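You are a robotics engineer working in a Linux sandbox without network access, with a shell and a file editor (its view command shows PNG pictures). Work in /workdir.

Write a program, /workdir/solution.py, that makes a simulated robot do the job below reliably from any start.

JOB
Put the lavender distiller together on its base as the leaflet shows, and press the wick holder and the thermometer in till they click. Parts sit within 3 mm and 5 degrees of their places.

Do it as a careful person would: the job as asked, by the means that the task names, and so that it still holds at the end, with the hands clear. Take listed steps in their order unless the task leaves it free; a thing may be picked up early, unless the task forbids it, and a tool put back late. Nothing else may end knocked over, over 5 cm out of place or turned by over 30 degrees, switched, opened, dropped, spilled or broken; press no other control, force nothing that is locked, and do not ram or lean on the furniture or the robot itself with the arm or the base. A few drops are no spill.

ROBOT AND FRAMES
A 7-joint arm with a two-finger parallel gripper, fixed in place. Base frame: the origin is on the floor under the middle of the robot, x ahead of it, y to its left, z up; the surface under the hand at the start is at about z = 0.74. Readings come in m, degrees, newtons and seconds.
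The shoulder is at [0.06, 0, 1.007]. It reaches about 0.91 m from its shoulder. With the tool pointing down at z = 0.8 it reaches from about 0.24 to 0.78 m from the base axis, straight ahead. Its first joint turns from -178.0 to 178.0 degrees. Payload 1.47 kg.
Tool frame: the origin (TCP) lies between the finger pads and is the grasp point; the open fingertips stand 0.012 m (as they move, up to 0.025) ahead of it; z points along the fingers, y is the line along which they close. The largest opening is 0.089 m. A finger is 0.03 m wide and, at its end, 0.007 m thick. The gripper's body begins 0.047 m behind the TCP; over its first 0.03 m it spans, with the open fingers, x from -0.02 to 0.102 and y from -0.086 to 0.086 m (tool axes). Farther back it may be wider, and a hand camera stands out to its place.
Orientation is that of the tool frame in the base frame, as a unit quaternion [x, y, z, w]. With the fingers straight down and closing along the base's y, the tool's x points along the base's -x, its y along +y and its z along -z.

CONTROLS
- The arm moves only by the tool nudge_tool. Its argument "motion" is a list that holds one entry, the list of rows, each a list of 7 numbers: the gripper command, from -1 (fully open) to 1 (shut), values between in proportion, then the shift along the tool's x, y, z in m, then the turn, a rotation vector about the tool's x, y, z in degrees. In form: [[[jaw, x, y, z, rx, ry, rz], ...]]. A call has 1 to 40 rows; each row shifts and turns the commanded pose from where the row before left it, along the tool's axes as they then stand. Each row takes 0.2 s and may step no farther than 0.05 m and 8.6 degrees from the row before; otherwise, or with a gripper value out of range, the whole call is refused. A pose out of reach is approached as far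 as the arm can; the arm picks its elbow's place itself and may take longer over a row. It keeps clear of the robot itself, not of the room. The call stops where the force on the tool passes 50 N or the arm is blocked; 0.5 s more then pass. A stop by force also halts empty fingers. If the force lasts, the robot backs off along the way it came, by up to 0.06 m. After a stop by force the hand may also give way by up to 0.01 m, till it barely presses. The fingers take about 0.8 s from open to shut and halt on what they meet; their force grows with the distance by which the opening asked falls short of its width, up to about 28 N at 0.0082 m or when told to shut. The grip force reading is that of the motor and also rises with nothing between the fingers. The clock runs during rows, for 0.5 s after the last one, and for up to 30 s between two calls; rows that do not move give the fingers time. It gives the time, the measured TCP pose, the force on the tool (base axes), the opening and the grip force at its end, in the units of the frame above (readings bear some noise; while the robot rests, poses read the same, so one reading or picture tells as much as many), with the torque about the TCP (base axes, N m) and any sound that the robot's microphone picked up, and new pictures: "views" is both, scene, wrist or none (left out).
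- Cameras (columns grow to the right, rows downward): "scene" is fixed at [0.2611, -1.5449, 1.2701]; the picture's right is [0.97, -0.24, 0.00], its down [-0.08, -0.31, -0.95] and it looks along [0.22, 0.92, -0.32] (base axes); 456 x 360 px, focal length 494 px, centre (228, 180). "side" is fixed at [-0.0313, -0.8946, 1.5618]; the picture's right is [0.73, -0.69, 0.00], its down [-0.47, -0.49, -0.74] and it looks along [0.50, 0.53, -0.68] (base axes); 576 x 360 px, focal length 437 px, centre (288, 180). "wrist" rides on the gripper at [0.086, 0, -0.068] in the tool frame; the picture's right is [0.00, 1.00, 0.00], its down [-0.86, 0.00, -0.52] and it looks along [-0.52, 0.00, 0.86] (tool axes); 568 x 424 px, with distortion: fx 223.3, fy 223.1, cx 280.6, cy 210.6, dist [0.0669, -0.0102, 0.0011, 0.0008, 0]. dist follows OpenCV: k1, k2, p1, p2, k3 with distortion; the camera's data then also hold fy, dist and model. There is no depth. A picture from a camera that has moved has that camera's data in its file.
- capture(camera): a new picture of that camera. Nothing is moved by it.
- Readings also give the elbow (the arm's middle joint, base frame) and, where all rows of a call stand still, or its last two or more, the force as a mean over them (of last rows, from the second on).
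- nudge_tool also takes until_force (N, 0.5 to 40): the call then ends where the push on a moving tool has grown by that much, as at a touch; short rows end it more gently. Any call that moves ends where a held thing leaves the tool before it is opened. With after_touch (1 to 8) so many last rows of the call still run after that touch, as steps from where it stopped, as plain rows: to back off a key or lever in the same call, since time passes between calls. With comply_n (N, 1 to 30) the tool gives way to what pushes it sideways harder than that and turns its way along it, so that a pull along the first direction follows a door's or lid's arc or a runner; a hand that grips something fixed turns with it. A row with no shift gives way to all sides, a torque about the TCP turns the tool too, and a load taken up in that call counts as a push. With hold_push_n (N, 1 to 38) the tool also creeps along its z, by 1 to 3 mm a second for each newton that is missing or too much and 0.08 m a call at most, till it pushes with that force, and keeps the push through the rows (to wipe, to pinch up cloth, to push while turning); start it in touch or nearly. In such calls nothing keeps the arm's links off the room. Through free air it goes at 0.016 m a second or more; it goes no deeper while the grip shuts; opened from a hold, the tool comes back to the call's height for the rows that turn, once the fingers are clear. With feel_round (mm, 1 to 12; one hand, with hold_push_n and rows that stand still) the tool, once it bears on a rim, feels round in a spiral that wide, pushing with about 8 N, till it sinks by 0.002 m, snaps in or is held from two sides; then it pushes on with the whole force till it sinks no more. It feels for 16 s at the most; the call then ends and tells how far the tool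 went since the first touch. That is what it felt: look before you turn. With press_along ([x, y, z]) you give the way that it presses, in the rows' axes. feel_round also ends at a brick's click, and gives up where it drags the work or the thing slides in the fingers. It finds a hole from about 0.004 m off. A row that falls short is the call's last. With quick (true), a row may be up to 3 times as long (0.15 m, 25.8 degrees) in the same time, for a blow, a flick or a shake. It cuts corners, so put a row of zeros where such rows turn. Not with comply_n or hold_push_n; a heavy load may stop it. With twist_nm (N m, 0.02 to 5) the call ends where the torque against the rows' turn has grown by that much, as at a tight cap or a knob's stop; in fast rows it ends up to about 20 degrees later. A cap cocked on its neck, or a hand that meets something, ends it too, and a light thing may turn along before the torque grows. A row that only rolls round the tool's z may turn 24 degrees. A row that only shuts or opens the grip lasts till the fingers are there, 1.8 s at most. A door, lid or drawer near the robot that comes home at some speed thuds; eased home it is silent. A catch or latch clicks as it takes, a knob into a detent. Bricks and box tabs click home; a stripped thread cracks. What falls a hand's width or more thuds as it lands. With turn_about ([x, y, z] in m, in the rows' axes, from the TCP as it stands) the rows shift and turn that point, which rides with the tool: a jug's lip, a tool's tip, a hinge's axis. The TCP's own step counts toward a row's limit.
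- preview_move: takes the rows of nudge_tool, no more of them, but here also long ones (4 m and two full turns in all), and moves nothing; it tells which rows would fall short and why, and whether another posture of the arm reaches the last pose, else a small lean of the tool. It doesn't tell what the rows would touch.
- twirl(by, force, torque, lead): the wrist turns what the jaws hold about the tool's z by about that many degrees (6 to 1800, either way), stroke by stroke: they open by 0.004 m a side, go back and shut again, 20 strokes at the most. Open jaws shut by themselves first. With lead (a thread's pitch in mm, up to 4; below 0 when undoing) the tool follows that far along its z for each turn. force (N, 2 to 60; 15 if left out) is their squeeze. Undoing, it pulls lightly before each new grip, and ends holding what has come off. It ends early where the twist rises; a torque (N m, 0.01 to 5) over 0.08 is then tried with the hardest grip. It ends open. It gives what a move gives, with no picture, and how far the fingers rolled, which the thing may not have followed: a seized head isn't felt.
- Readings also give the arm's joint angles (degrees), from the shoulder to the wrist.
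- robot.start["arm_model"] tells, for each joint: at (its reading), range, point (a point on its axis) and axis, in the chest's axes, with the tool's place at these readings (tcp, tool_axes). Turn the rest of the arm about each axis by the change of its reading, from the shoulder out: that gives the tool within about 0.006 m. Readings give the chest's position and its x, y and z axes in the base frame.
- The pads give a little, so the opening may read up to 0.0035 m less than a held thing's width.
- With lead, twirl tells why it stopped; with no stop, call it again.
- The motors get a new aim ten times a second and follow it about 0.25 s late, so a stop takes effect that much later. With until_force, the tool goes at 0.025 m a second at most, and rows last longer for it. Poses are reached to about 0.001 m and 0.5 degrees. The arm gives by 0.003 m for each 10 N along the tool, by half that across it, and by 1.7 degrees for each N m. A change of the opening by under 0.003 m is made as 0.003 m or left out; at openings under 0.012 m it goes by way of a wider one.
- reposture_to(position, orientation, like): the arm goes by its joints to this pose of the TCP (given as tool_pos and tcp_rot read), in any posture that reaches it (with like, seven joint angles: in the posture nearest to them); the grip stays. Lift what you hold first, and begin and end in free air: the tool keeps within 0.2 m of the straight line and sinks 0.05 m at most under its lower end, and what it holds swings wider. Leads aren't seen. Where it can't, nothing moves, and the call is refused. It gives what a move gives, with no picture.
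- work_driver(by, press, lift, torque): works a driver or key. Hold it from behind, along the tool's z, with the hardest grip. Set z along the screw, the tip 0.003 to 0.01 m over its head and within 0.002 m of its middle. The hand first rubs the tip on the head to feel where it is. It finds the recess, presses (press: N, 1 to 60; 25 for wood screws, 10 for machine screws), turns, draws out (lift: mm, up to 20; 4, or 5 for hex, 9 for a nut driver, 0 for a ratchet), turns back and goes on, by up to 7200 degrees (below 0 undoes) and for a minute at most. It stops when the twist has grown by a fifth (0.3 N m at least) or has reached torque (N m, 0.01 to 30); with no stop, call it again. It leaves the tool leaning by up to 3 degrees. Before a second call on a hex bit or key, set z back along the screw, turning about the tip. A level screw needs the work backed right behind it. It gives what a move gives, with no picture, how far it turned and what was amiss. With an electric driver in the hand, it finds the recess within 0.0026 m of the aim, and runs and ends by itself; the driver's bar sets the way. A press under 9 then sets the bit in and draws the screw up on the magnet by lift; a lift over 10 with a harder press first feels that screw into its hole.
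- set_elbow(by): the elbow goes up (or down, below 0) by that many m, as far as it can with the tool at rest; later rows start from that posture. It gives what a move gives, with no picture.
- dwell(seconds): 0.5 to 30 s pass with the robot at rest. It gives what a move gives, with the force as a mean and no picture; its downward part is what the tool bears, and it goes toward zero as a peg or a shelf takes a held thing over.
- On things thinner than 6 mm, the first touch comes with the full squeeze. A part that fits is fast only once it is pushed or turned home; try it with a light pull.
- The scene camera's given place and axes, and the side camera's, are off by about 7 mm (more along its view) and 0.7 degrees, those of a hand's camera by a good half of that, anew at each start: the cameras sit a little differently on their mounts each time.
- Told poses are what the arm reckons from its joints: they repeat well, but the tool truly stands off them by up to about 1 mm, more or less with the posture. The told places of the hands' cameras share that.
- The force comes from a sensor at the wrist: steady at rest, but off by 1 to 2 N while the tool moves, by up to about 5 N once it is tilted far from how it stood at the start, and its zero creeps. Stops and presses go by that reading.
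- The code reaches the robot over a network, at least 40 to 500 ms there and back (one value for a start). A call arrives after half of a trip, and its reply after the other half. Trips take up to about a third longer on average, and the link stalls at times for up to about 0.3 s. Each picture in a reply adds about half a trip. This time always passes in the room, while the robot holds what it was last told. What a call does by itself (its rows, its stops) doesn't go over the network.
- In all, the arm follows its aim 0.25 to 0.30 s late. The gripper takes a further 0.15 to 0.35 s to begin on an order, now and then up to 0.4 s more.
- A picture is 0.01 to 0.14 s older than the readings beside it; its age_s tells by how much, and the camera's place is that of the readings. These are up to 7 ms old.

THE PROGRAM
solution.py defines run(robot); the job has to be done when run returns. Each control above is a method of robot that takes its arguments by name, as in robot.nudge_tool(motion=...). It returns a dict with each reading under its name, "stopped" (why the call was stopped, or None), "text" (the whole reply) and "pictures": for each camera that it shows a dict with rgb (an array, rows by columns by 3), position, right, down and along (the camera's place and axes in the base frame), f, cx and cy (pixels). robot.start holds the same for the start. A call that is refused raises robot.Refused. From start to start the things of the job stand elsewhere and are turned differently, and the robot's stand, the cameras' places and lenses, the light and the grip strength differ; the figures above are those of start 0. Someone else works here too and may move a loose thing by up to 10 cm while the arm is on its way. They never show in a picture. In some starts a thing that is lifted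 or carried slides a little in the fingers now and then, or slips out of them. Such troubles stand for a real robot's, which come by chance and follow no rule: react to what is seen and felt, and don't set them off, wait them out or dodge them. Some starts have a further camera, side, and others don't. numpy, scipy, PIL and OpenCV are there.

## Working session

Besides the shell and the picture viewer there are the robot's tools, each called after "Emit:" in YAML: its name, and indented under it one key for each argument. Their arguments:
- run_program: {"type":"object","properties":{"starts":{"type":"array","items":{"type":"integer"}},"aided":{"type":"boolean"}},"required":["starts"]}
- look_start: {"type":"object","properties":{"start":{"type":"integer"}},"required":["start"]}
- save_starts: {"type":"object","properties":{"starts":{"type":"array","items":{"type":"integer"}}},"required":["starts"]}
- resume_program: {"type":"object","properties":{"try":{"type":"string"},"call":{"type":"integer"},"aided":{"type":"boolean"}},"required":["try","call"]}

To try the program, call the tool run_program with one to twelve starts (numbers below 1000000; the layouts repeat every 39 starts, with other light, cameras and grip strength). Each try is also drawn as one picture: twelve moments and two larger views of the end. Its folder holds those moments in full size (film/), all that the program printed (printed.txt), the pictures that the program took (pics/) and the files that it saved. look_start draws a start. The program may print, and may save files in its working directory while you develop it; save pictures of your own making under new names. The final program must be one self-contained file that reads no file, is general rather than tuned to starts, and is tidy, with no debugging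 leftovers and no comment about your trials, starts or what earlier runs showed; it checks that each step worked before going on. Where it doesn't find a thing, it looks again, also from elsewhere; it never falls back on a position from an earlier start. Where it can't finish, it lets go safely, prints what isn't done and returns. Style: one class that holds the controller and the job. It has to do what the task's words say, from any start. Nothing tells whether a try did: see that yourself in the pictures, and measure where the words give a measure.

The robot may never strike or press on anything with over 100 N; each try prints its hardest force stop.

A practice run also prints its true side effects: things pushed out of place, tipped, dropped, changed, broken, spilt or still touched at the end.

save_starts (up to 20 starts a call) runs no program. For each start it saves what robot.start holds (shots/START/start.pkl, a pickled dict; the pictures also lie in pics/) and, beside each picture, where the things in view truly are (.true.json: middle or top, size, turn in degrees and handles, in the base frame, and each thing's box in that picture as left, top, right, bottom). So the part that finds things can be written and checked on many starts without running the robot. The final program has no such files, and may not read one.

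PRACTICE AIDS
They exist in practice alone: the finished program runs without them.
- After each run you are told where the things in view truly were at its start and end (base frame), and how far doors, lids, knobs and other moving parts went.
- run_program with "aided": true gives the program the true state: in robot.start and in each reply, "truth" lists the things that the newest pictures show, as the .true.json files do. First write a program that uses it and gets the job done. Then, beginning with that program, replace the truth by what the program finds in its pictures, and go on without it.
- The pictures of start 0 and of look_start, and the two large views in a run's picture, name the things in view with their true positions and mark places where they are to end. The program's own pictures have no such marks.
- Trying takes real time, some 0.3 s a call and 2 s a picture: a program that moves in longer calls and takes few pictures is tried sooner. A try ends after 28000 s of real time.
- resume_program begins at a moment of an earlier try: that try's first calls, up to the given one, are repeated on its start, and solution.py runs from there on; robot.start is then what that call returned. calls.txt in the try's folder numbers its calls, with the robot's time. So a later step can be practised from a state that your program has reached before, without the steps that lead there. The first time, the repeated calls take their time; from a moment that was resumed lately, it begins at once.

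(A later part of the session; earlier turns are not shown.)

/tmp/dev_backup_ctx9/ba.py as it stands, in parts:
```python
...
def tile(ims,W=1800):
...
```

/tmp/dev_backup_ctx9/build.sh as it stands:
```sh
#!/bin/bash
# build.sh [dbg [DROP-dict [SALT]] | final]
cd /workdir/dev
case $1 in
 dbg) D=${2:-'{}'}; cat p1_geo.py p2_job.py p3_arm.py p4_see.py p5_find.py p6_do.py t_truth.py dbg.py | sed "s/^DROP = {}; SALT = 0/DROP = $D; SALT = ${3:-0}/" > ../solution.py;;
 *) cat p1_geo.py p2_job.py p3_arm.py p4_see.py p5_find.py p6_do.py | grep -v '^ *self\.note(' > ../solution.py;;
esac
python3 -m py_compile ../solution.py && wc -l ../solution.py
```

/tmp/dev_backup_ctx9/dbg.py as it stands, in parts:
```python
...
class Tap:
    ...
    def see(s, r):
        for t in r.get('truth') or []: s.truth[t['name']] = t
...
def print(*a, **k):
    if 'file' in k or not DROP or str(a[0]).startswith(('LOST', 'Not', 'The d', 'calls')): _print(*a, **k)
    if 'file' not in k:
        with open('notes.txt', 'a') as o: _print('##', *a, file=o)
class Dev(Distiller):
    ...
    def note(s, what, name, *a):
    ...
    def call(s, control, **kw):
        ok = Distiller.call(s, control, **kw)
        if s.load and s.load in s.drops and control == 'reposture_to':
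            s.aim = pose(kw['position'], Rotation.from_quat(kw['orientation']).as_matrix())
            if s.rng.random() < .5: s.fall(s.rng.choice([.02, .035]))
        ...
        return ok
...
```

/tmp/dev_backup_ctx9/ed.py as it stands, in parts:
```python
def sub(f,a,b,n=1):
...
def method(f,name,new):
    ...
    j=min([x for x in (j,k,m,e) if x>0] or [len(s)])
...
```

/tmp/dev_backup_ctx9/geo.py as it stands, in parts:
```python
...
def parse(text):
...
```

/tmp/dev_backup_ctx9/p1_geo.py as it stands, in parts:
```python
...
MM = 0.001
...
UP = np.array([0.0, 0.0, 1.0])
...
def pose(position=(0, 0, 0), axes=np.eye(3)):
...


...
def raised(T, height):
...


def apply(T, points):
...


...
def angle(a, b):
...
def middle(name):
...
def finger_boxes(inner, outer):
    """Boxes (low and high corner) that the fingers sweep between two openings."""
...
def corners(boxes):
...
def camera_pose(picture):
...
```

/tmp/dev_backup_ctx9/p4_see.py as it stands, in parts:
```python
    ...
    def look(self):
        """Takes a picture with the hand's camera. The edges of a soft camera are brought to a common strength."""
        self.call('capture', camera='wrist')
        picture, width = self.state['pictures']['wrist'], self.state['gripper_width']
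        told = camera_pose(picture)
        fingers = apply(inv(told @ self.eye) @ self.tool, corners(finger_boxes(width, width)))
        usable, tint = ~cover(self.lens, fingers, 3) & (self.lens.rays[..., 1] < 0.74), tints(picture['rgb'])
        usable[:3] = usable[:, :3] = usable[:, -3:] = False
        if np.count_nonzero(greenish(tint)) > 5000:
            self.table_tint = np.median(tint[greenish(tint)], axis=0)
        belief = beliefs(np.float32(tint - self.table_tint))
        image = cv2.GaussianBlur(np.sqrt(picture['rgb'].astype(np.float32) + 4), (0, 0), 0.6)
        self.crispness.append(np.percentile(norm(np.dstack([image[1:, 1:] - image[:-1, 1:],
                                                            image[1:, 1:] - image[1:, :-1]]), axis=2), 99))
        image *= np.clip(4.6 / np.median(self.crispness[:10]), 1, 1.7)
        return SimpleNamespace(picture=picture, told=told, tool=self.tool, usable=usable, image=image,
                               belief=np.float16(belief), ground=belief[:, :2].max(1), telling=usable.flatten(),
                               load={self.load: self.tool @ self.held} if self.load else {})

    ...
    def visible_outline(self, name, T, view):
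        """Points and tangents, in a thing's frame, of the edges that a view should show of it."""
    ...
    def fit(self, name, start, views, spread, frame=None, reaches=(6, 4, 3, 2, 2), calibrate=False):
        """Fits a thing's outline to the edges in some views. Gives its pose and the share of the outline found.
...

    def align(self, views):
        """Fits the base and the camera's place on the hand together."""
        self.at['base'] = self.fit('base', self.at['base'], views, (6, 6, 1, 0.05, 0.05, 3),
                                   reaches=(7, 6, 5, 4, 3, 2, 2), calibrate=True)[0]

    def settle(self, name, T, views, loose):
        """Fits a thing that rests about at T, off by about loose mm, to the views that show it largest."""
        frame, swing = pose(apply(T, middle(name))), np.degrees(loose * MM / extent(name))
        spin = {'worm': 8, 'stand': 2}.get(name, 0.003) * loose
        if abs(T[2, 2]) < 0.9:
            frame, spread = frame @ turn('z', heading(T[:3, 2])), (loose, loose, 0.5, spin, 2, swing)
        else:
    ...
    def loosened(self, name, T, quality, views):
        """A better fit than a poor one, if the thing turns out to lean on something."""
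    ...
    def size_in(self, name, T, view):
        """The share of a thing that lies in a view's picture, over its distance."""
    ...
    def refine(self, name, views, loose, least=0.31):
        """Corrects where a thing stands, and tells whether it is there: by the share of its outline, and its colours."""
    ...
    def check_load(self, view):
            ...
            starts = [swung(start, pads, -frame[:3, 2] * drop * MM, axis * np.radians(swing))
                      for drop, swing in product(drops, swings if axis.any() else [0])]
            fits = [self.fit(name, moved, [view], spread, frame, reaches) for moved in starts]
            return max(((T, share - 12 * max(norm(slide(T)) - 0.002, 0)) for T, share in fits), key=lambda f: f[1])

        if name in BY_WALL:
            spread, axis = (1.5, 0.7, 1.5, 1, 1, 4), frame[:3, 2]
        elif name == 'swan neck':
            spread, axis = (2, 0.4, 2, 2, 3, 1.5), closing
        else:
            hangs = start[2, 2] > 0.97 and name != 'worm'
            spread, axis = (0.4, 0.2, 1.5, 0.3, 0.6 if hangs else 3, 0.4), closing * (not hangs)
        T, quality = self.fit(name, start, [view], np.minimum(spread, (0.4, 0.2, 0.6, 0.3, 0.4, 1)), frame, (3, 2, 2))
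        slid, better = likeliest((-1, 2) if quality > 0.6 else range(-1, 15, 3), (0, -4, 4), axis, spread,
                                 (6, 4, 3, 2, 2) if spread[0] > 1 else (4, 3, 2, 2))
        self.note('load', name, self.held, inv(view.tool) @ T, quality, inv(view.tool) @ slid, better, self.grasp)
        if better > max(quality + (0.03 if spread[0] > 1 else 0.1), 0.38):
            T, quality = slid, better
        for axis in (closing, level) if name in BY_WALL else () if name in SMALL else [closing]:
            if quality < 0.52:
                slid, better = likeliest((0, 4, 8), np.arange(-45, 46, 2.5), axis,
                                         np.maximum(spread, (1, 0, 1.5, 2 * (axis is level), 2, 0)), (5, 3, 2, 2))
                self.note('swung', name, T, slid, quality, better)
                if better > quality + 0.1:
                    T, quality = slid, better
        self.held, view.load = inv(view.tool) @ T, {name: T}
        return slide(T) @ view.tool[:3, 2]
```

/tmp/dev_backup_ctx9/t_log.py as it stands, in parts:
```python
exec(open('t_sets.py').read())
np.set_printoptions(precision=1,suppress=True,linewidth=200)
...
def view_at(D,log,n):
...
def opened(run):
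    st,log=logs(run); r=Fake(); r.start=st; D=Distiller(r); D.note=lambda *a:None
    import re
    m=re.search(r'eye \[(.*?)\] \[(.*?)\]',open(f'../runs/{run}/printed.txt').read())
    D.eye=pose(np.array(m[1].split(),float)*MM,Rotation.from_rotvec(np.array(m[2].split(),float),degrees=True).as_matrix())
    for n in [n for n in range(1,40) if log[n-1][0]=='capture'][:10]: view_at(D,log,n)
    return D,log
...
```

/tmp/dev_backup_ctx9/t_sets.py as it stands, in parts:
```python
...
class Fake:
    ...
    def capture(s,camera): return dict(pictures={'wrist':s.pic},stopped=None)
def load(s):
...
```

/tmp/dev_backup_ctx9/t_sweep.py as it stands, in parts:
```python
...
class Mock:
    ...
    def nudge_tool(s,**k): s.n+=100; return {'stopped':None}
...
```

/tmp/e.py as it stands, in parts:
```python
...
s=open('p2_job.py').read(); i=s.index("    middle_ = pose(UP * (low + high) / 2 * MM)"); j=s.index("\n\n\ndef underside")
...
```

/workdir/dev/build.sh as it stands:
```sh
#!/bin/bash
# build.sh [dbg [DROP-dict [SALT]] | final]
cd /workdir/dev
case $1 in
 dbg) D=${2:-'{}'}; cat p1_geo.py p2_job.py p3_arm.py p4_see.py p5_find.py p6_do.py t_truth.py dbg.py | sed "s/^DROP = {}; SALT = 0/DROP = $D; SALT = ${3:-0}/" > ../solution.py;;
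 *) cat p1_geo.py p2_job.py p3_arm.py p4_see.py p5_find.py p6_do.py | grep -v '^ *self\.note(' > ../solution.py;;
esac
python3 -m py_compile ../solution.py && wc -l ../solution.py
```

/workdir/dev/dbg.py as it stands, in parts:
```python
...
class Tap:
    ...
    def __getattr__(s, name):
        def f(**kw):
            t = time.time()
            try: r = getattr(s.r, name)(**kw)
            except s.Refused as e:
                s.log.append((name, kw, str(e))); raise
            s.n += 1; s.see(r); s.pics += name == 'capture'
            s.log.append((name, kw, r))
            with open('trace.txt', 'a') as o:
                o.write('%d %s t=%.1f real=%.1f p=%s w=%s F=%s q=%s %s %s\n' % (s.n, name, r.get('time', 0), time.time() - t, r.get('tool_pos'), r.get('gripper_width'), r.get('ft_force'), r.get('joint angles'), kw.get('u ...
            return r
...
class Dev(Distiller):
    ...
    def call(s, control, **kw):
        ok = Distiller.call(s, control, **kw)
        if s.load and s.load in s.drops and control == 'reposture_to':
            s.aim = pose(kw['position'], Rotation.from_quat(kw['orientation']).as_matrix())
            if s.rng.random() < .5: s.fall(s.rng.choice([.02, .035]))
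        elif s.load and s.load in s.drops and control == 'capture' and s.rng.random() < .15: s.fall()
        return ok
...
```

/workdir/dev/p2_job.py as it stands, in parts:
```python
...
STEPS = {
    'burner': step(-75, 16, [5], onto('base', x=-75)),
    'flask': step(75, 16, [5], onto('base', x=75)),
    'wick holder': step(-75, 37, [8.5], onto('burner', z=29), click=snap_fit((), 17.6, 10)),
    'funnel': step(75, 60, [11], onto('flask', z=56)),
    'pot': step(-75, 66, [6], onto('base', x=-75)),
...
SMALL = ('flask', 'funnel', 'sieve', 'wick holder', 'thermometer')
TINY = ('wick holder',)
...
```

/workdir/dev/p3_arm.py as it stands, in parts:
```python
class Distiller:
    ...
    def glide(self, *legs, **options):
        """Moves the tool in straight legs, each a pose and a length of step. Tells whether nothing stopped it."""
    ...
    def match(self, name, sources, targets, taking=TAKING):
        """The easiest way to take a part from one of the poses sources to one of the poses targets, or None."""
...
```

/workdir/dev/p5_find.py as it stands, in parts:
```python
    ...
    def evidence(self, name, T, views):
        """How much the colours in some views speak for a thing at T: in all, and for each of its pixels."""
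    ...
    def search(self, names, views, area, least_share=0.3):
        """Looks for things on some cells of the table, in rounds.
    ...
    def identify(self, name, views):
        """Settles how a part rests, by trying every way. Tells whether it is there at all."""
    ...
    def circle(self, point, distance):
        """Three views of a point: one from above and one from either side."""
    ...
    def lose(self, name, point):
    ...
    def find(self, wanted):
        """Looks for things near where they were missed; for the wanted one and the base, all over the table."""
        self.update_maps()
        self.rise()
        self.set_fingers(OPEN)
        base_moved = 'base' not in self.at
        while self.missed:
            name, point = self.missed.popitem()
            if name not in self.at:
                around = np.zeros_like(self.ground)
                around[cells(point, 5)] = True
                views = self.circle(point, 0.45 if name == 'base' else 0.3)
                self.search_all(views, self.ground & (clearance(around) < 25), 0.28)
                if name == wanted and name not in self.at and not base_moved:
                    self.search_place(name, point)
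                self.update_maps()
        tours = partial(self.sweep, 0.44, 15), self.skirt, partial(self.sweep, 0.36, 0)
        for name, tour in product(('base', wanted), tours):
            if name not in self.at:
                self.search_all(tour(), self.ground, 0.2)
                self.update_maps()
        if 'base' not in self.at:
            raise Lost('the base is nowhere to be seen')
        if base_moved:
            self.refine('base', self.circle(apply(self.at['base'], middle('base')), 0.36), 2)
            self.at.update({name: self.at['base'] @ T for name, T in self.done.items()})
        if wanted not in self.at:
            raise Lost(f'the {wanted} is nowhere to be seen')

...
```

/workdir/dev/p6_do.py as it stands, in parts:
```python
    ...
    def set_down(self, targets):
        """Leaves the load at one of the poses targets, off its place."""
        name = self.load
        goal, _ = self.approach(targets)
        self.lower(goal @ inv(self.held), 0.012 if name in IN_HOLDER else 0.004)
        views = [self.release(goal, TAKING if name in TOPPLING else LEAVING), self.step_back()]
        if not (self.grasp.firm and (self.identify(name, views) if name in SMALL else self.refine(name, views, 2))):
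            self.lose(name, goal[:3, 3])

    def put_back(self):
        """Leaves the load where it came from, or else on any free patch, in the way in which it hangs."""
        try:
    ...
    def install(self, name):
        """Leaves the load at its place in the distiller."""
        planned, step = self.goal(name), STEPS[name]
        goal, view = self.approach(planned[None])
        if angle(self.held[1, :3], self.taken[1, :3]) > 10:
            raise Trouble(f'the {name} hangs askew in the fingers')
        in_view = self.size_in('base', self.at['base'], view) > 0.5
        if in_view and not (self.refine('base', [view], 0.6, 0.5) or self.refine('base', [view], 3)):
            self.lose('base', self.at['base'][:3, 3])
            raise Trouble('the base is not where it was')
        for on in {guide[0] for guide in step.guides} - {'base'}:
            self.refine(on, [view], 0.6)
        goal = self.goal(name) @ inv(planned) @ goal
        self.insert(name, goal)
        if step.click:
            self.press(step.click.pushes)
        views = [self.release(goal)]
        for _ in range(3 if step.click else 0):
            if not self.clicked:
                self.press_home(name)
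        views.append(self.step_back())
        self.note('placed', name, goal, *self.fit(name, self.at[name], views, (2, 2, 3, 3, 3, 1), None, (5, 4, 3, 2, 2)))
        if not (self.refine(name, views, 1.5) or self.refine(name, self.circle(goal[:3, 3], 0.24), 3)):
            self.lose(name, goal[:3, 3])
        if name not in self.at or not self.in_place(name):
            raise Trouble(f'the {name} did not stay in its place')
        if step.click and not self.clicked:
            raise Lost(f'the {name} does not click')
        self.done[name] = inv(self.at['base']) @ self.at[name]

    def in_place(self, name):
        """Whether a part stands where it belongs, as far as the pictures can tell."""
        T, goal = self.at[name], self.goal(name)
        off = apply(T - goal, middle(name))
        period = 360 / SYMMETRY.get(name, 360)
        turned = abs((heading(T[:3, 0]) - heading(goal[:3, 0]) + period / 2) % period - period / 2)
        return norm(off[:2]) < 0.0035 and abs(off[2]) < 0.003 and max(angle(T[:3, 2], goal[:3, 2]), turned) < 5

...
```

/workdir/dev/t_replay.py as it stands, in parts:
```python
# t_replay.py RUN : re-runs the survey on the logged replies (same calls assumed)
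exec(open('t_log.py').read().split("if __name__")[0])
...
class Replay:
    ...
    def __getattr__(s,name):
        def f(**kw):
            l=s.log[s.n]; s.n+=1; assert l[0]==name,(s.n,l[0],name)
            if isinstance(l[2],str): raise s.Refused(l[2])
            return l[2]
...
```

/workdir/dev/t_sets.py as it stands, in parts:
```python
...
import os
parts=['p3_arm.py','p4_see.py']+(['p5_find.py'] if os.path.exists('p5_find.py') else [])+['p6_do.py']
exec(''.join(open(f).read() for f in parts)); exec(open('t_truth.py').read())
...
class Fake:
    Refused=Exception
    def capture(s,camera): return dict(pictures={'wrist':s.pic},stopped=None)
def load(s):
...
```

```bash
cd /workdir/dev; grep -l -E "sink swan neck \[.* (16\.6|19\.4| 8\.5| 4\.8)\]" ../runs/02[2346]_*/notes.txt; for f in $(grep -l -E "sink swan neck \[.* (16\.6|19\.4)\]" ../runs/02[2346]_*/notes.txt); do echo $f; sed -n '/plan swan/,/plan therm/p' $f | grep -v sink | cut -c1-190; done; sed -n 165,172p p1_geo.py; sed -n 130,241p p2_job.py
```

```text
../runs/024_start60/notes.txt
../runs/026_start118/notes.txt
../runs/026_start13/notes.txt
../runs/024_start60/notes.txt
412 plan swan neck True cost 0.7 lean 8 [ -10.   30.    0.   76.    5.   82. -146.]
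417 refine swan neck moved [-0.1 -0.4 -0.1] [-0.   0.  -0.4] q 0.79 e 2.6 vs truth [-0.1 -1.2 -0.2]
419 refine swan neck moved [-0.1  0.4  0.1] [-0.  -0.   0.3] q 0.76 e 2.7 vs truth [-0.2 -0.8 -0.1]
421 width swan neck 9.6 of 9.6
423 load swan neck moved [-0.1 -0.1 -0.3] q 0.89 alt [-0.  -0.2 -0.6] [-0.1 -0.3  0.3] q 0.91  vs truth [-0.4 -1.1 -0.9] tilt 0.4/1.0
427 load swan neck moved [0.3 0.  0.3] q 0.36 alt [ 0.9 -5.1 -0.2] [ 3.6 -0.5  0.2] q 0.75 SLID vs truth [ 0.1  0.5 -0.2] tilt 0.1/1.0
427 refine base moved [ 0.1  0.1 -0. ] [ 0.  -0.1 -0.1] q 0.66 e 0.0 vs truth [ 0.8 -1.  -0.1]
427 refine helmet moved [-0.1  0.   0.2] [ 0.2  0.1 -0. ] q 0.59 e 2.9 vs truth [ 0.8 -1.9  0.4]
427 refine worm moved [0. 0. 0.] [0. 0. 0.] q 0.00 e 2.3 vs truth [2.4 1.6 0. ]
431 load swan neck moved [ 0.6 -0.5 -0.7] q 0.52 alt [-2.7  3.  -0.2] [-2.1 -2.1  0.5] q 0.67 SLID vs truth [ 1.4 -1.8 -1.4] tilt 0.2/5.0
446 load swan neck moved [-0.1  0.1  0. ] q 0.64 alt [2.6 1.9 2.7] [-1.3  2.9 -0. ] q 0.73 SLID vs truth [ 0.3 -0.3 -0.2] tilt 0.4/4.0
451 placed swan neck free [ 2.   0.3 -1.2] tilt 3.0 q 0.61 true [ -1.    0.  200.1] tilt 1.0 seen [ -3.4   1.  200.2]
451 refine swan neck moved [ 0.5 -0.3 -0.1] [ 0.1 -0.   0.4] q 0.52 e 2.8 vs truth [3.5 0.8 0. ]
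451 plan thermometer True cost 0.7 lean 0 [ 18.  -3.   0. 129.   0.  54.   3.]
../runs/026_start13/notes.txt
399 plan swan neck True cost 0.7 lean 0 [-61.  25.   0.  92.   0.  63.  29.]
403 refine swan neck moved [-0.7 -1.2  0.3] [-0.5  0.1 -0. ] q 0.88 e 2.7 vs truth [-0.6 -1.4 -0.4]
405 refine swan neck moved [-0.2 -0.2  0.2] [-0.1  0.1 -0. ] q 0.91 e 2.6 vs truth [-0.7 -1.4 -0.3]
407 width swan neck 9.6 of 9.6
409 load swan neck moved [-0.1 -0.2  0.2] q 0.82 alt [-1.9 -1.   0.1] [ 0.8 -1.1  0.3] q 0.87 SLID vs truth [1.1 0.5 0.3] tilt 0.3/0.0
413 load swan neck moved [-0.1  0.   0.1] q 0.68 alt [ 3.   1.1 -0.4] [-0.7  2.  -0. ] q 0.73 SLID vs truth [-0.1  0.2  0.7] tilt 0.4/1.0
413 refine base moved [-0.2 -0.3 -0.1] [-0.   0.1  0. ] q 0.71 e 0.1 vs truth [ 0.6 -1.3 -0.5]
413 refine helmet moved [-0.1  0.2 -0. ] [-0. -0. -0.] q 0.90 e 1.8 vs truth [-0.2 -0.6 -0.2]
413 refine worm moved [-0.  -0.1 -0. ] [ 0. -0.  0.] q 0.96 e 0.8 vs truth [ 0.3 -1.3 -0.2]
417 load swan neck moved [0.4 0.5 0.1] q 0.53 alt [ 2.3 -1.9 -1.4] [1.6 1.3 0.4] q 0.73 SLID vs truth [ 1.1  0.4 -0.3] tilt 0.7/1.0
432 load swan neck moved [ 1.  -0.3 -0.2] q 0.65 alt [ 1.6 -0.7 -0. ] [0.5 1.  0.2] q 0.75 SLID vs truth [ 2.3 -0.4 -1.2] tilt 0.5/3.0
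447 load swan neck moved [0.3 0.2 0.1] q 0.50 alt [-7.2  1.2  0.4] [-0.9 -3.7 -0.3] q 0.80 SLID vs truth [ 3.2  0.1 -1.1] tilt 0.5/4.0
452 placed swan neck free [ 1.3 -0.8  0.4] tilt 0.4 q 0.81 true [  0.4  -1.9 200.5] tilt 0.0 seen [ -1.1  -3.  200.2]
452 refine swan neck moved [-1.   0.7  0.1] [0.4 0.1 0.1] q 0.75 e 3.0 vs truth [-0.3 -1.2 -0.2]
452 plan thermometer True cost 0.7 lean 0 [-37. -10.   0. 136.  -0.  54.  -7.]
    'swan neck': [tube('copper', 4.8, (-75, 0, 84), (-74.5, 0, 90), (-70, 0, 97.5), (-63, 0, 101), (-34, 0, 101),
                       (-28, 0, 98), (67, 0, 51.5), (73, 0, 46.5), (75, 0, 40), (75, 0, 35)),
                  lathe('brass 0,60 4.8,60 4.8,84', (-75, 0, 0)), lathe('brass 0,0 4.8,0 4.8,35', (75, 0, 0)),
                  lathe('brass 0,65.5 6.9,65.5 6.9,90 4.4,90 4.4,79 0,79', (25.5, 0, 0))],
    'thermometer': [lathe('steel 0,0 3.6,0 3.6,10 copper 6.2,10 6.2,16.3 white 6.2,51.5 0,51.5')],
}




ZONES = {
    'burner': [zone(18, 21, 29), belly(43.2, 0, 16)],
    'flask': [zone(18, 43, 56), belly(35.6, 0, 30)],
    'wick holder': [zone(18, 8.3, 17.6, extra=[(68, -2.3, 2.2), (-22, -7.5, 3.8)]), belly(18, 8.3, 17.6),
                    *[slantwise('wick holder', slant) for slant in (-68, -48, -27, 27, 48, 68, 90)]],
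    'funnel': [zone(34, 24, 31.2), belly(34, 24, 31.2), underside(8.2, 0, 11)],
    'pot': [zone(55.2, 70, 85), belly(55.2, 70, 85)],
    'stand': [*wall(35.1, 47.6, 92, 102), faces(35.8, 47.6, 92, 102), leg(42.8, 45, 85)],
    'sieve': [zone(12, 3, 21), belly(47.6, -1, 3.3)],
    'bucket': [*wall(39, 41.9, 30, 77.6), zone(77.6, 20, 34.5, pose(UP * 38.8 * MM) @ turn('x', 90), [0], cost=3),
               belly(84.4, 10, 26)],
    'column': [zone(56, 56, 72), belly(55.2, 6, 14)],
    'worm': [zone(20.6, 98, 115), zone(54.2, 32, 62, pitches=[-90, -70, 70, 90])],
    'basket': [zone(12, 39, 56), belly(36.6, 0, 30)],
    'lid': [zone(32, 9, 21.7), belly(85.8, 5, 9.3)],
    'helmet': [zone(20.8, 53, 69.7), belly(76, 24, 31)],
    'swan neck': [zone(9.6, -14, 9, pose((-5 * MM, 0, 86.7 * MM)) @ turn('y', -64), range(-144, 145, 8), rolls=True)],
    'thermometer': [zone(12.4, 22, 51.5)],
}


@lru_cache(None)
def grasps(name):
    """All ways to hold a part. Each has the tool's pose in the part's frame for every spin about the axis."""
    found = []
    for stretch in ZONES[name]:
        fingers = finger_boxes(stretch.width + 0.003, stretch.width + 0.012)
        for pitch, aside, deep in np.multiply(stretch.styles, (1, MM, MM)):
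            x, z = aside + stretch.line * np.sin(np.radians(pitch)), deep + stretch.line * np.cos(np.radians(pitch))
            z = z[(np.abs(x) < 0.014) & (z > 0.0007)]
            tools = stretch.frames @ turn('y', -pitch) @ DOWN @ pose((-aside, 0, deep - tip(stretch.width)))
            if len(z) >= 8 and box_gap(fingers[[0, 1, 3, 4]], apply(inv(tools[0]), cloud(name))) > 0.0009:
                cost = stretch.cost + 16 / min(len(z), 32) + (aside / 0.012) ** 2 + 0.005 / z.max()
                found.append(SimpleNamespace(cost=cost, tools=tools, width=stretch.width, depth=z.max(),
                                             firm=stretch.firm))
    return found


def lean_cost(name, tools, opening, slack=0):
    """The cost of the tools' lean. The fingers should close about level, except on the swan neck's tube."""
    lean, slope = np.degrees(np.arccos(np.clip(-tools[:, 2, 2], -1, 1))), np.abs(tools[:, 2, 1])
    lowest = tools[:, 2, 3] + tools[:, 2, 2] * tip(opening) - np.abs(tools[:, 2, :2]) @ [0.015, opening / 2 + 0.007]
    steepest, price = {'wick holder': (0.14, 1), 'swan neck': (1, 1)}.get(name, (0.55, 12))
    fit = (slope <= steepest + 0.08 * slack) & (lean < 75 + 8 * slack) & (lowest > TABLE - 0.003 - 0.002 * slack)
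    return np.where(fit, (lean / 30) ** 2 + price * slope ** 2, np.inf)


def gate(name, T, tool, opening):
    """The pose from which the hand slides in to a grip along its fingers, where the part bars the way from above."""
    fingers, points = finger_boxes(opening, opening), apply(T, cloud(name))
    least = min(box_gap(fingers, apply(inv(tool), points)) - 0.001, 0.002)
    for back in np.arange(0, 0.07, 0.015):
        entry = tool @ pose(UP * -back)
        if all(box_gap(fingers, apply(inv(raised(entry, h)), points)) > least for h in np.arange(0, 0.1, 0.005)):
            return entry @ pose(UP * -0.01 * (back > 0))
    return entry


# ---------------------------------------------------------------- heights above the floor, seen from above

CELL, CORNER, CELLS = 0.002, np.array([-0.4, -1.15]), np.array([760, 1150])
VOXEL = np.array([0.004, 0.004, 0.008])


def cells(points, size=1):
    index = np.clip(((points[..., :2] - CORNER) / (CELL * size)).astype(int), 0, CELLS // size - 1)
    return index[..., 0], index[..., 1]


def disc(radius):
    return cv2.getStructuringElement(cv2.MORPH_ELLIPSE, (2 * radius + 1,) * 2)


def height_maps(points, lowest=TABLE):
    """The tops of the points, widened by what fingers, hand and arm each have to keep from them."""
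    top = np.full(CELLS, lowest, np.float32)
    np.maximum.at(top, cells(points), points[:, 2])
    near = cv2.dilate(top, disc(7))
    return SimpleNamespace(tight=cv2.dilate(top, np.ones((3, 3))), near=near,
                           loose=np.maximum(cv2.dilate(near, disc(6)), TABLE + HEADROOM),
                           arm=cv2.dilate(near, np.ones((41, 41))))


def depth_in(heights, poses, points):
    """For each pose: how far each of the points lies under the heights."""
    world = np.swapaxes(poses[:, :3, :3] @ points.T + poses[:, :3, 3:], 1, 2)
    return heights[cells(world)] - world[..., 2]


def table_top(pictures):
    """The cells, five times as coarse, that the green table covers within the arm's reach."""
    points = np.stack([*np.meshgrid(*map(np.arange, CELLS // 5), indexing='ij'), np.zeros(CELLS // 5)], -1)
    points, votes = (points + 0.5) * 5 * CELL * [1, 1, 0] + [*CORNER, TABLE], 0
    for picture in pictures:
        lens, vote = make_lens(picture), np.where(greenish(tints(picture['rgb'])), 3, -2)
        vote[[0, -1]] = vote[:, [0, -1]] = 0
        votes = votes + vote[pixel_index(lens, project(lens, apply(inv(camera_pose(picture)), points)))]
    green = cv2.morphologyEx(np.uint8((votes > 0) & (norm(points[..., :2], axis=2) < 1.2)), cv2.MORPH_OPEN, disc(1))
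    patches, top = cv2.findContours(green, cv2.RETR_EXTERNAL, cv2.CHAIN_APPROX_SIMPLE)[0], np.zeros_like(green)
    if patches:
        cv2.fillConvexPoly(top, cv2.convexHull(max(patches, key=cv2.contourArea)), 1)
    return top > 0


class Trouble(Exception):
    """A step did not work out, and may be tried again."""


class Lost(Exception):
    """The job cannot go on."""
```

```bash
cd /workdir/dev; export OMP_NUM_THREADS=1; python3 t_log.py 026_start118:394 026_start13:409,413,417; python3 - <<'EOF'
import glob,re,numpy as np,collections
Q=collections.defaultdict(list); B=[]
for f in glob.glob('../runs/02[2346]_*/notes.txt'):
    L=open(f).read().split('\n')
    for a,b in zip(L,L[1:]):
        m=re.match(r'\d+ placed (.*?) free',a)
        if m and 'refine' in b: Q[m[1]].append(float(re.search(r' q (\S+)',b)[1]))
        if ' load ' in a and 'refine base' in b: B.append(float(re.search(r' q (\S+)',b)[1]))
for k,v in Q.items(): print('%-12s'%k,len(v),np.sort(v)[:8],np.median(v))
print(np.sort(B)[:30],len(B))
EOF
```

```text
burner       37 [0.65 0.71 0.72 0.72 0.73 0.73 0.74 0.74] 0.77
flask        36 [0.51 0.54 0.58 0.59 0.62 0.62 0.63 0.64] 0.665
wick holder  34 [0.52 0.57 0.59 0.59 0.6  0.61 0.62 0.64] 0.69
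funnel       34 [0.42 0.44 0.45 0.54 0.55 0.58 0.59 0.6 ] 0.69
pot          34 [0.51 0.58 0.61 0.63 0.63 0.63 0.64 0.66] 0.69
stand        33 [0.14 0.55 0.64 0.64 0.68 0.7  0.72 0.72] 0.73
sieve        32 [0.44 0.49 0.5  0.51 0.51 0.52 0.52 0.52] 0.58
bucket       32 [0.54 0.55 0.56 0.58 0.58 0.61 0.62 0.63] 0.68
column       32 [0.46 0.47 0.48 0.52 0.53 0.55 0.56 0.56] 0.61
worm         32 [0.37 0.44 0.47 0.49 0.49 0.49 0.49 0.5 ] 0.56
basket       32 [0.36 0.46 0.51 0.52 0.53 0.54 0.55 0.57] 0.595
lid          32 [0.47 0.57 0.61 0.65 0.65 0.65 0.66 0.66] 0.69
helmet       30 [0.4  0.45 0.5  0.52 0.54 0.54 0.55 0.57] 0.61
swan neck    29 [0.29 0.52 0.55 0.55 0.64 0.65 0.66 0.66] 0.75
thermometer  28 [0.5  0.53 0.54 0.54 0.57 0.57 0.58 0.6 ] 0.665
[0.42 0.44 0.46 0.49 0.5  0.54 0.55 0.57 0.59 0.59 0.6  0.6  0.6  0.61
 0.61 0.61 0.61 0.62 0.62 0.63 0.63 0.63 0.63 0.63 0.63 0.63 0.63 0.63
 0.64 0.64] 454
```

View /tmp/o.png

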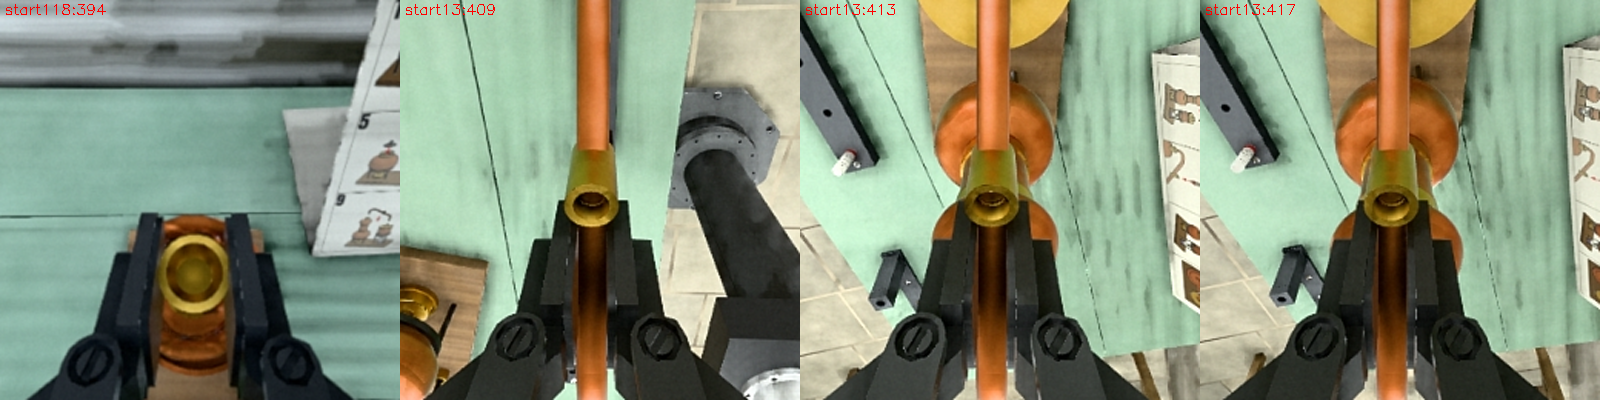

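```bash
cd /workdir/dev; mkdir -p old10; cp p*.py old10/; python3 - <<'EOF'
exec(open('ed.py').read())
sub('p4_see.py','''        """Takes a picture with the hand's camera. The edges of a soft camera are brought to a common strength."""
        self.call('capture', camera='wrist')
        picture, width = self.state['pictures']['wrist'], self.state['gripper_width']
        told = camera_pose(picture)
        fingers = apply(inv(told @ self.eye) @ self.tool, corners(finger_boxes(width, width)))
''','''        """Takes a picture with the hand's camera, at rest, and places it by the tool's own reading.

        The edges of a soft camera are brought to a common strength.
        """
        self.glide((self.aim, 1), views='wrist')
        picture, width = self.state['pictures']['wrist'], self.state['gripper_width']
        fingers = apply(inv(self.mount @ self.eye), corners(finger_boxes(width, width)))
''')
sub('p4_see.py','picture=picture, told=told,','picture=picture, told=self.tool @ self.mount,')
sub('p4_see.py',"tool=self.tool, usable=usable, image=image,\n                               belief=np.float16(belief), ground=belief[:, :2].max(1), telling=usable.flatten(),\n                               load={self.load: self.tool @ self.held} if self.load else {})",
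"tool=self.tool, usable=usable, image=image,\n                               belief=np.float16(belief), ground=belief[:, :2].max(1), telling=usable.flatten(),\n                               load={self.load: self.tool @ self.held} if self.load else {})")
method('p4_see.py','align','''
    def align(self, views):
        """Fits the base and the camera's place on the hand together, over and over until they stay put."""
        for _ in range(6):
            before = self.eye
            self.at['base'], quality = self.fit('base', self.at['base'], views, (6, 6, 1, 0.05, 0.05, 3),
                                                reaches=(7, 6, 5, 4, 3, 2, 2), calibrate=True)
            self.note('align', 'base', '%.3f' % quality, self.eye[:3, 3] * 1e3)
            if norm((self.eye - before)[:3, 3]) < 0.0002:
                break
''')
sub('p4_see.py',"spread, axis = (2, 0.4, 2, 2, 3, 1.5), closing","spread, axis = (1.2, 0.4, 2, 2, 3, 1.5), closing")
sub('p4_see.py','''                self.note('swung', name, T, slid, quality, better)
                if better > quality + 0.1:
                    T, quality = slid, better
        self.held''','''                self.note('swung', name, T, slid, quality, better)
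                colours = [self.evidence(name, fitted, [view])[0] for fitted in (T, slid)]
                if better > max(quality + 0.1, 0.38) and colours[1] > 0.85 * colours[0]:
                    T, quality = slid, better
        self.held''')
method('p5_find.py','search_place','''
    def seating(self, name, T, views):
        """How a part that should sit at T does sit, there or caught on a rim above, and how well that fits."""
        rims = STEPS[name].rims
        fits = [self.loosened(name, *self.settle(name, raised(T, height), views, 4), views)
                for height in (0, rims[0] / 2, *rims)]
        self.note('seating', name, [('%.2f' % q, (S - T)[:3, 3] * 1e3, round(angle(S[:3, 2], UP))) for S, q in fits])
        return max(fits, key=lambda f: f[1] + 0.1 * (f is fits[0]))

    def search_place(self, name, point):
        """Looks whether a part that was missed at a point is at its own place."""
        goal = self.goal(name)
        if norm(goal[:2, 3] - point[:2]) < 0.2:
            views = self.circle(apply(goal, middle(name)), 0.24)
            T, quality = self.seating(name, goal, views)
            if quality > 0.45 and self.evidence(name, T, views)[1] > 0.3:
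                self.at[name] = T
                self.examined.add(name)
''')
sub('p6_do.py','''        if not (self.grasp.firm and (self.identify(name, views) if name in SMALL else self.refine(name, views, 2))):
            self.lose(name, goal[:3, 3])
''','''        if not (self.grasp.firm and (self.identify(name, views) if name in SMALL else self.refine(name, views, 2))):
            self.lose(name, goal[:3, 3])
        if name not in TINY:
            self.examined.discard(name)
''')
sub('p6_do.py','''        in_view = self.size_in('base', self.at['base'], view) > 0.5
''','''        in_view = len(self.visible_outline('base', self.at['base'], view)[0]) > 60
''')
sub('p6_do.py','''        if not (self.refine(name, views, 1.5) or self.refine(name, self.circle(goal[:3, 3], 0.24), 3)):
            self.lose(name, goal[:3, 3])
''','''        if not self.refine(name, views, 1.5, 0.6 if name == 'swan neck' else 0.45):
            views += self.circle(apply(goal, middle(name)), 0.24)
            self.at[name] = self.seating(name, self.at[name], views)[0]
            if not self.refine(name, views, 1.5):
                self.lose(name, goal[:3, 3])
''')
sub('p6_do.py',"abs(off[2]) < 0.003 and max(angle(T[:3, 2], goal[:3, 2]), turned) < 5","abs(off[2]) < 0.003 and angle(T[:3, 2], goal[:3, 2]) < 3.2 and turned < 5")
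# tools
sub('dbg.py',"s.n += 1; s.see(r); s.pics += name == 'capture'\n            s.log.append((name, kw, r))","s.n += 1; s.see(r); s.pics += 'views' in kw\n            s.log.append(('capture' if 'views' in kw else name, kw, r))")
sub('dbg.py',"control == 'capture' and","'views' in kw and")
sub('t_sets.py',"    def capture(s,camera): return","    def nudge_tool(s,**kw): return")
sub('t_log.py',"    for n in [n for n in range(1,40)","""    if any('camera' in l[1] for l in log):
        P=[];R=[];s={}
        for l in log:
            s.update({k:v for k,v in l[2].items() if k!='pictures'})
            if l[0]=='capture': P.append(np.array(l[2]['pictures']['wrist']['position'])-s['tool_pos']); R.append(Rotation.from_quat(s['tcp_rot']).as_matrix())
        A=np.concatenate([R,np.tile(np.eye(3),(len(R),1,1))],2).reshape(-1,6); D.mount[:3,3]=np.linalg.lstsq(A,np.ravel(P),rcond=None)[0][:3]
    for n in [n for n in range(1,40)""")
sub('t_replay.py',"assert l[0]==name,","assert l[0]==('capture' if 'views' in kw else name),")
EOF
cat > t_seat.py <<'EOF'
exec(open('t_log.py').read().split("if __name__")[0])
# t_seat.py RUN name n,n,n [eye]: seating test on logged views
run,name,ns=sys.argv[1:4]; D,log=opened(run); notes,eye,ground=pickle.load(open(f'../runs/{run}/notes.pkl','rb')); D.eye=eye; ns=list(map(int,ns.split(',')))
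D.at=dict([x for x in notes if x[0]<=ns[-1] and x[1]=='placed' and x[2]==name][-1][4])
if len(sys.argv)>4:
    e=np.array(sys.argv[4].split(','),float); D.eye=pose(e[:3]*MM,Rotation.from_rotvec(e[3:],degrees=True).as_matrix())
views=[view_at(D,log,n) for n in ns]; D.note=lambda w,*a: print(*a) if w=='seating' else None
t=time.process_time(); T,q=D.seating(name,D.at[name],views); print(q,(T-D.at[name])[:3,3]*1e3,angle(T[:3,2],UP),time.process_time()-t)
EOF
sed -n '/^527/,/plan therm/p' ../runs/026_start129/notes.txt | cut -c1-160; awk '$1>=527 && $1<=545 && $2=="capture"{print $1}' ../runs/026_start129/trace.txt | xargs
```

```text
527 sink swan neck [-0.3 -0.5  3.4] [0.4, -1.3, 1.3] [-0.04, 0.03, 0.04]
531 placed swan neck free [-0.4  0.7  0.7] tilt 2.3 q 0.33 true [ -3.   -0.7 207.3] tilt 5.0 seen [  1.4   1.3 200.2]
531 refine swan neck moved [-0.4 -0.6  0.4] [-0.1  0.1 -0.5] q 0.29 e 1.0 vs truth [-2.1  0.7 -6.5]
544 refine swan neck moved [0.2 0.6 0.7] [ 0.1 -0.2  0.7] q 0.39 e 2.6 vs truth [-1.8  1.7 -6.1]
544 plan thermometer True cost 0.7 lean 24 [ 27. -11.   0. 147.   4.  20.  -7.]
530 531 536 539 544
```

```bash
cd /workdir/dev; export OMP_NUM_THREADS=1; python3 t_seat.py 026_start129 "swan neck" 530,531,536,539,544;  python3 t_seat.py 026_start129 "swan neck" 530,531,536,539,544 -0.26,3.72,2.83,-0.01,0.29,-0.09; python3 t_seat.py 026_start129 "swan neck" 530,531 -0.26,3.72,2.83,-0.01,0.29,-0.09; python3 t_seat.py 024_start60 "swan neck" 450,451; python3 t_seat.py 026_start13 "swan neck" 451,452; python3 - <<'EOF'
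import sys; sys.argv=['x']
exec(open('t_log.py').read().split("if __name__")[0])
for run in ('026_start118','026_start139','026_start141','026_start74'):
    D,log=opened(run); notes,eye,ground=pickle.load(open(f'../runs/{run}/notes.pkl','rb')); D.eye=eye; out=[]
    for k,(n,what,name,a,at) in enumerate(notes):
        if what=='load' and notes[k+1][1]!='load' or what=='load' and notes[k-1][1]=='load' and notes[k-2][1]=='plan':
            D.load,D.held,D.grasp,D.at=name,a[1],a[5],dict(at); v=view_at(D,log,n)
            if 'base' in at: out.append((len(D.visible_outline('base',at['base'],v)[0]),round(D.settle('base',at['base'],[v],.6)[1],2) if D.size_in('base',at['base'],v)>0 else None))
    print(run,[(a,float(b or 0)) for a,b in out])
EOF
```

```text
swan neck [('0.32', array([-0.1, -0.3,  1. ]), 1), ('0.66', array([3.2, 3.7, 6.3]), 5), ('0.27', array([ 1.4, -0.4, 13.4]), 1)]
0.6566962554527924 [3.2 3.7 6.3] 4.7880746043230085 0.582783788
swan neck [('0.60', array([5.4, 0.4, 3.9]), 5), ('0.66', array([4.6, 1.5, 5.5]), 5), ('0.42', array([ 4.8,  0.1, 12.8]), 5)]
0.5964110810061081 [5.4 0.4 3.9] 4.888240511949179 0.5959986289999999
swan neck [('0.50', array([ 9.8, -6.8,  3.4]), 9), ('0.78', array([ 5.5, -0.7,  4.2]), 6), ('0.43', array([ 8.8, -5.8, 13.3]), 11)]
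0.7756671527462371 [ 5.5 -0.7  4.2] 5.587870502955798 0.2513625639999999
swan neck [('0.70', array([-0.8,  0.5,  1.4]), 1), ('0.63', array([-3.5, -0.4,  4. ]), 1), ('0.33', array([-0.1, -0.1, 14.4]), 0)]
0.7010317058652108 [-0.8  0.5  1.4] 1.1521931737547229 0.2758503619999999
swan neck [('0.83', array([-1. ,  1.7,  0.5]), 0), ('0.67', array([-0.9,  1.6,  7. ]), 0), ('0.56', array([-1.3,  1.8, 13.9]), 0)]
0.8273533848016098 [-1.   1.7  0.5] 0.4267222377603712 0.16426882600000026
026_start118 [(0, 0.0), (691, 0.76), (473, 0.73), (649, 0.75), (563, 0.72), (735, 0.76), (543, 0.74), (304, 0.78), (249, 0.78), (183, 0.73), (276, 0.67), (75, 0.65), (46, 0.76), (0, 0.0), (2, 0.0), (148, 0.59), (0, 0.0), (102, 0.74), (85, 0.8), (78, 0.74), (83, 0.65), (67, 0.69), (110, 0.75)]
026_start139 [(0, 0.0), (686, 0.8), (639, 0.78), (0, 0.0), (348, 0.83), (843, 0.68), (463, 0.78), (286, 0.8), (431, 0.76), (212, 0.75), (334, 0.76), (92, 0.77), (14, 0.73), (42, 0.67), (101, 0.83), (73, 0.79), (98, 0.76), (103, 0.86)]
026_start141 [(985, 0.75), (923, 0.8), (242, 0.66), (251, 0.75), (698, 0.68), (1009, 0.72), (1003, 0.77), (283, 0.69), (356, 0.78), (247, 0.73), (299, 0.71), (273, 0.71), (229, 0.77), (177, 0.72), (82, 0.68), (137, 0.66), (88, 0.71), (130, 0.68)]
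026_start74 [(0, 0.0), (984, 0.74), (904, 0.81), (0, 0.0), (136, 0.78), (943, 0.69), (958, 0.8), (454, 0.69), (167, 0.77), (399, 0.62), (307, 0.71), (250, 0.74), (0, 0.0), (153, 0.65), (209, 0.82), (194, 0.71), (102, 0.66), (122, 0.72)]
```

```bash
cd /workdir/dev; sed -i 's/view)\[0\]) > 60$/view)[0]) > 40/' p6_do.py; grep -n "> 40\|> 60" p6_do.py; ./build.sh final; python3 t_lint.py; awk 'length>120' ../solution.py; ./build.sh dbg; python3 -c "import ast;ast.parse(open('../solution.py').read())"
```

```text
205:        in_view = len(self.visible_outline('base', self.at['base'], view)[0]) > 40
254:            showing = sum(len(self.visible_outline(name, T, view)[0]) for view in views) > 60
1838 ../solution.py
unused run
unused local align quality
1989 ../solution.py
```

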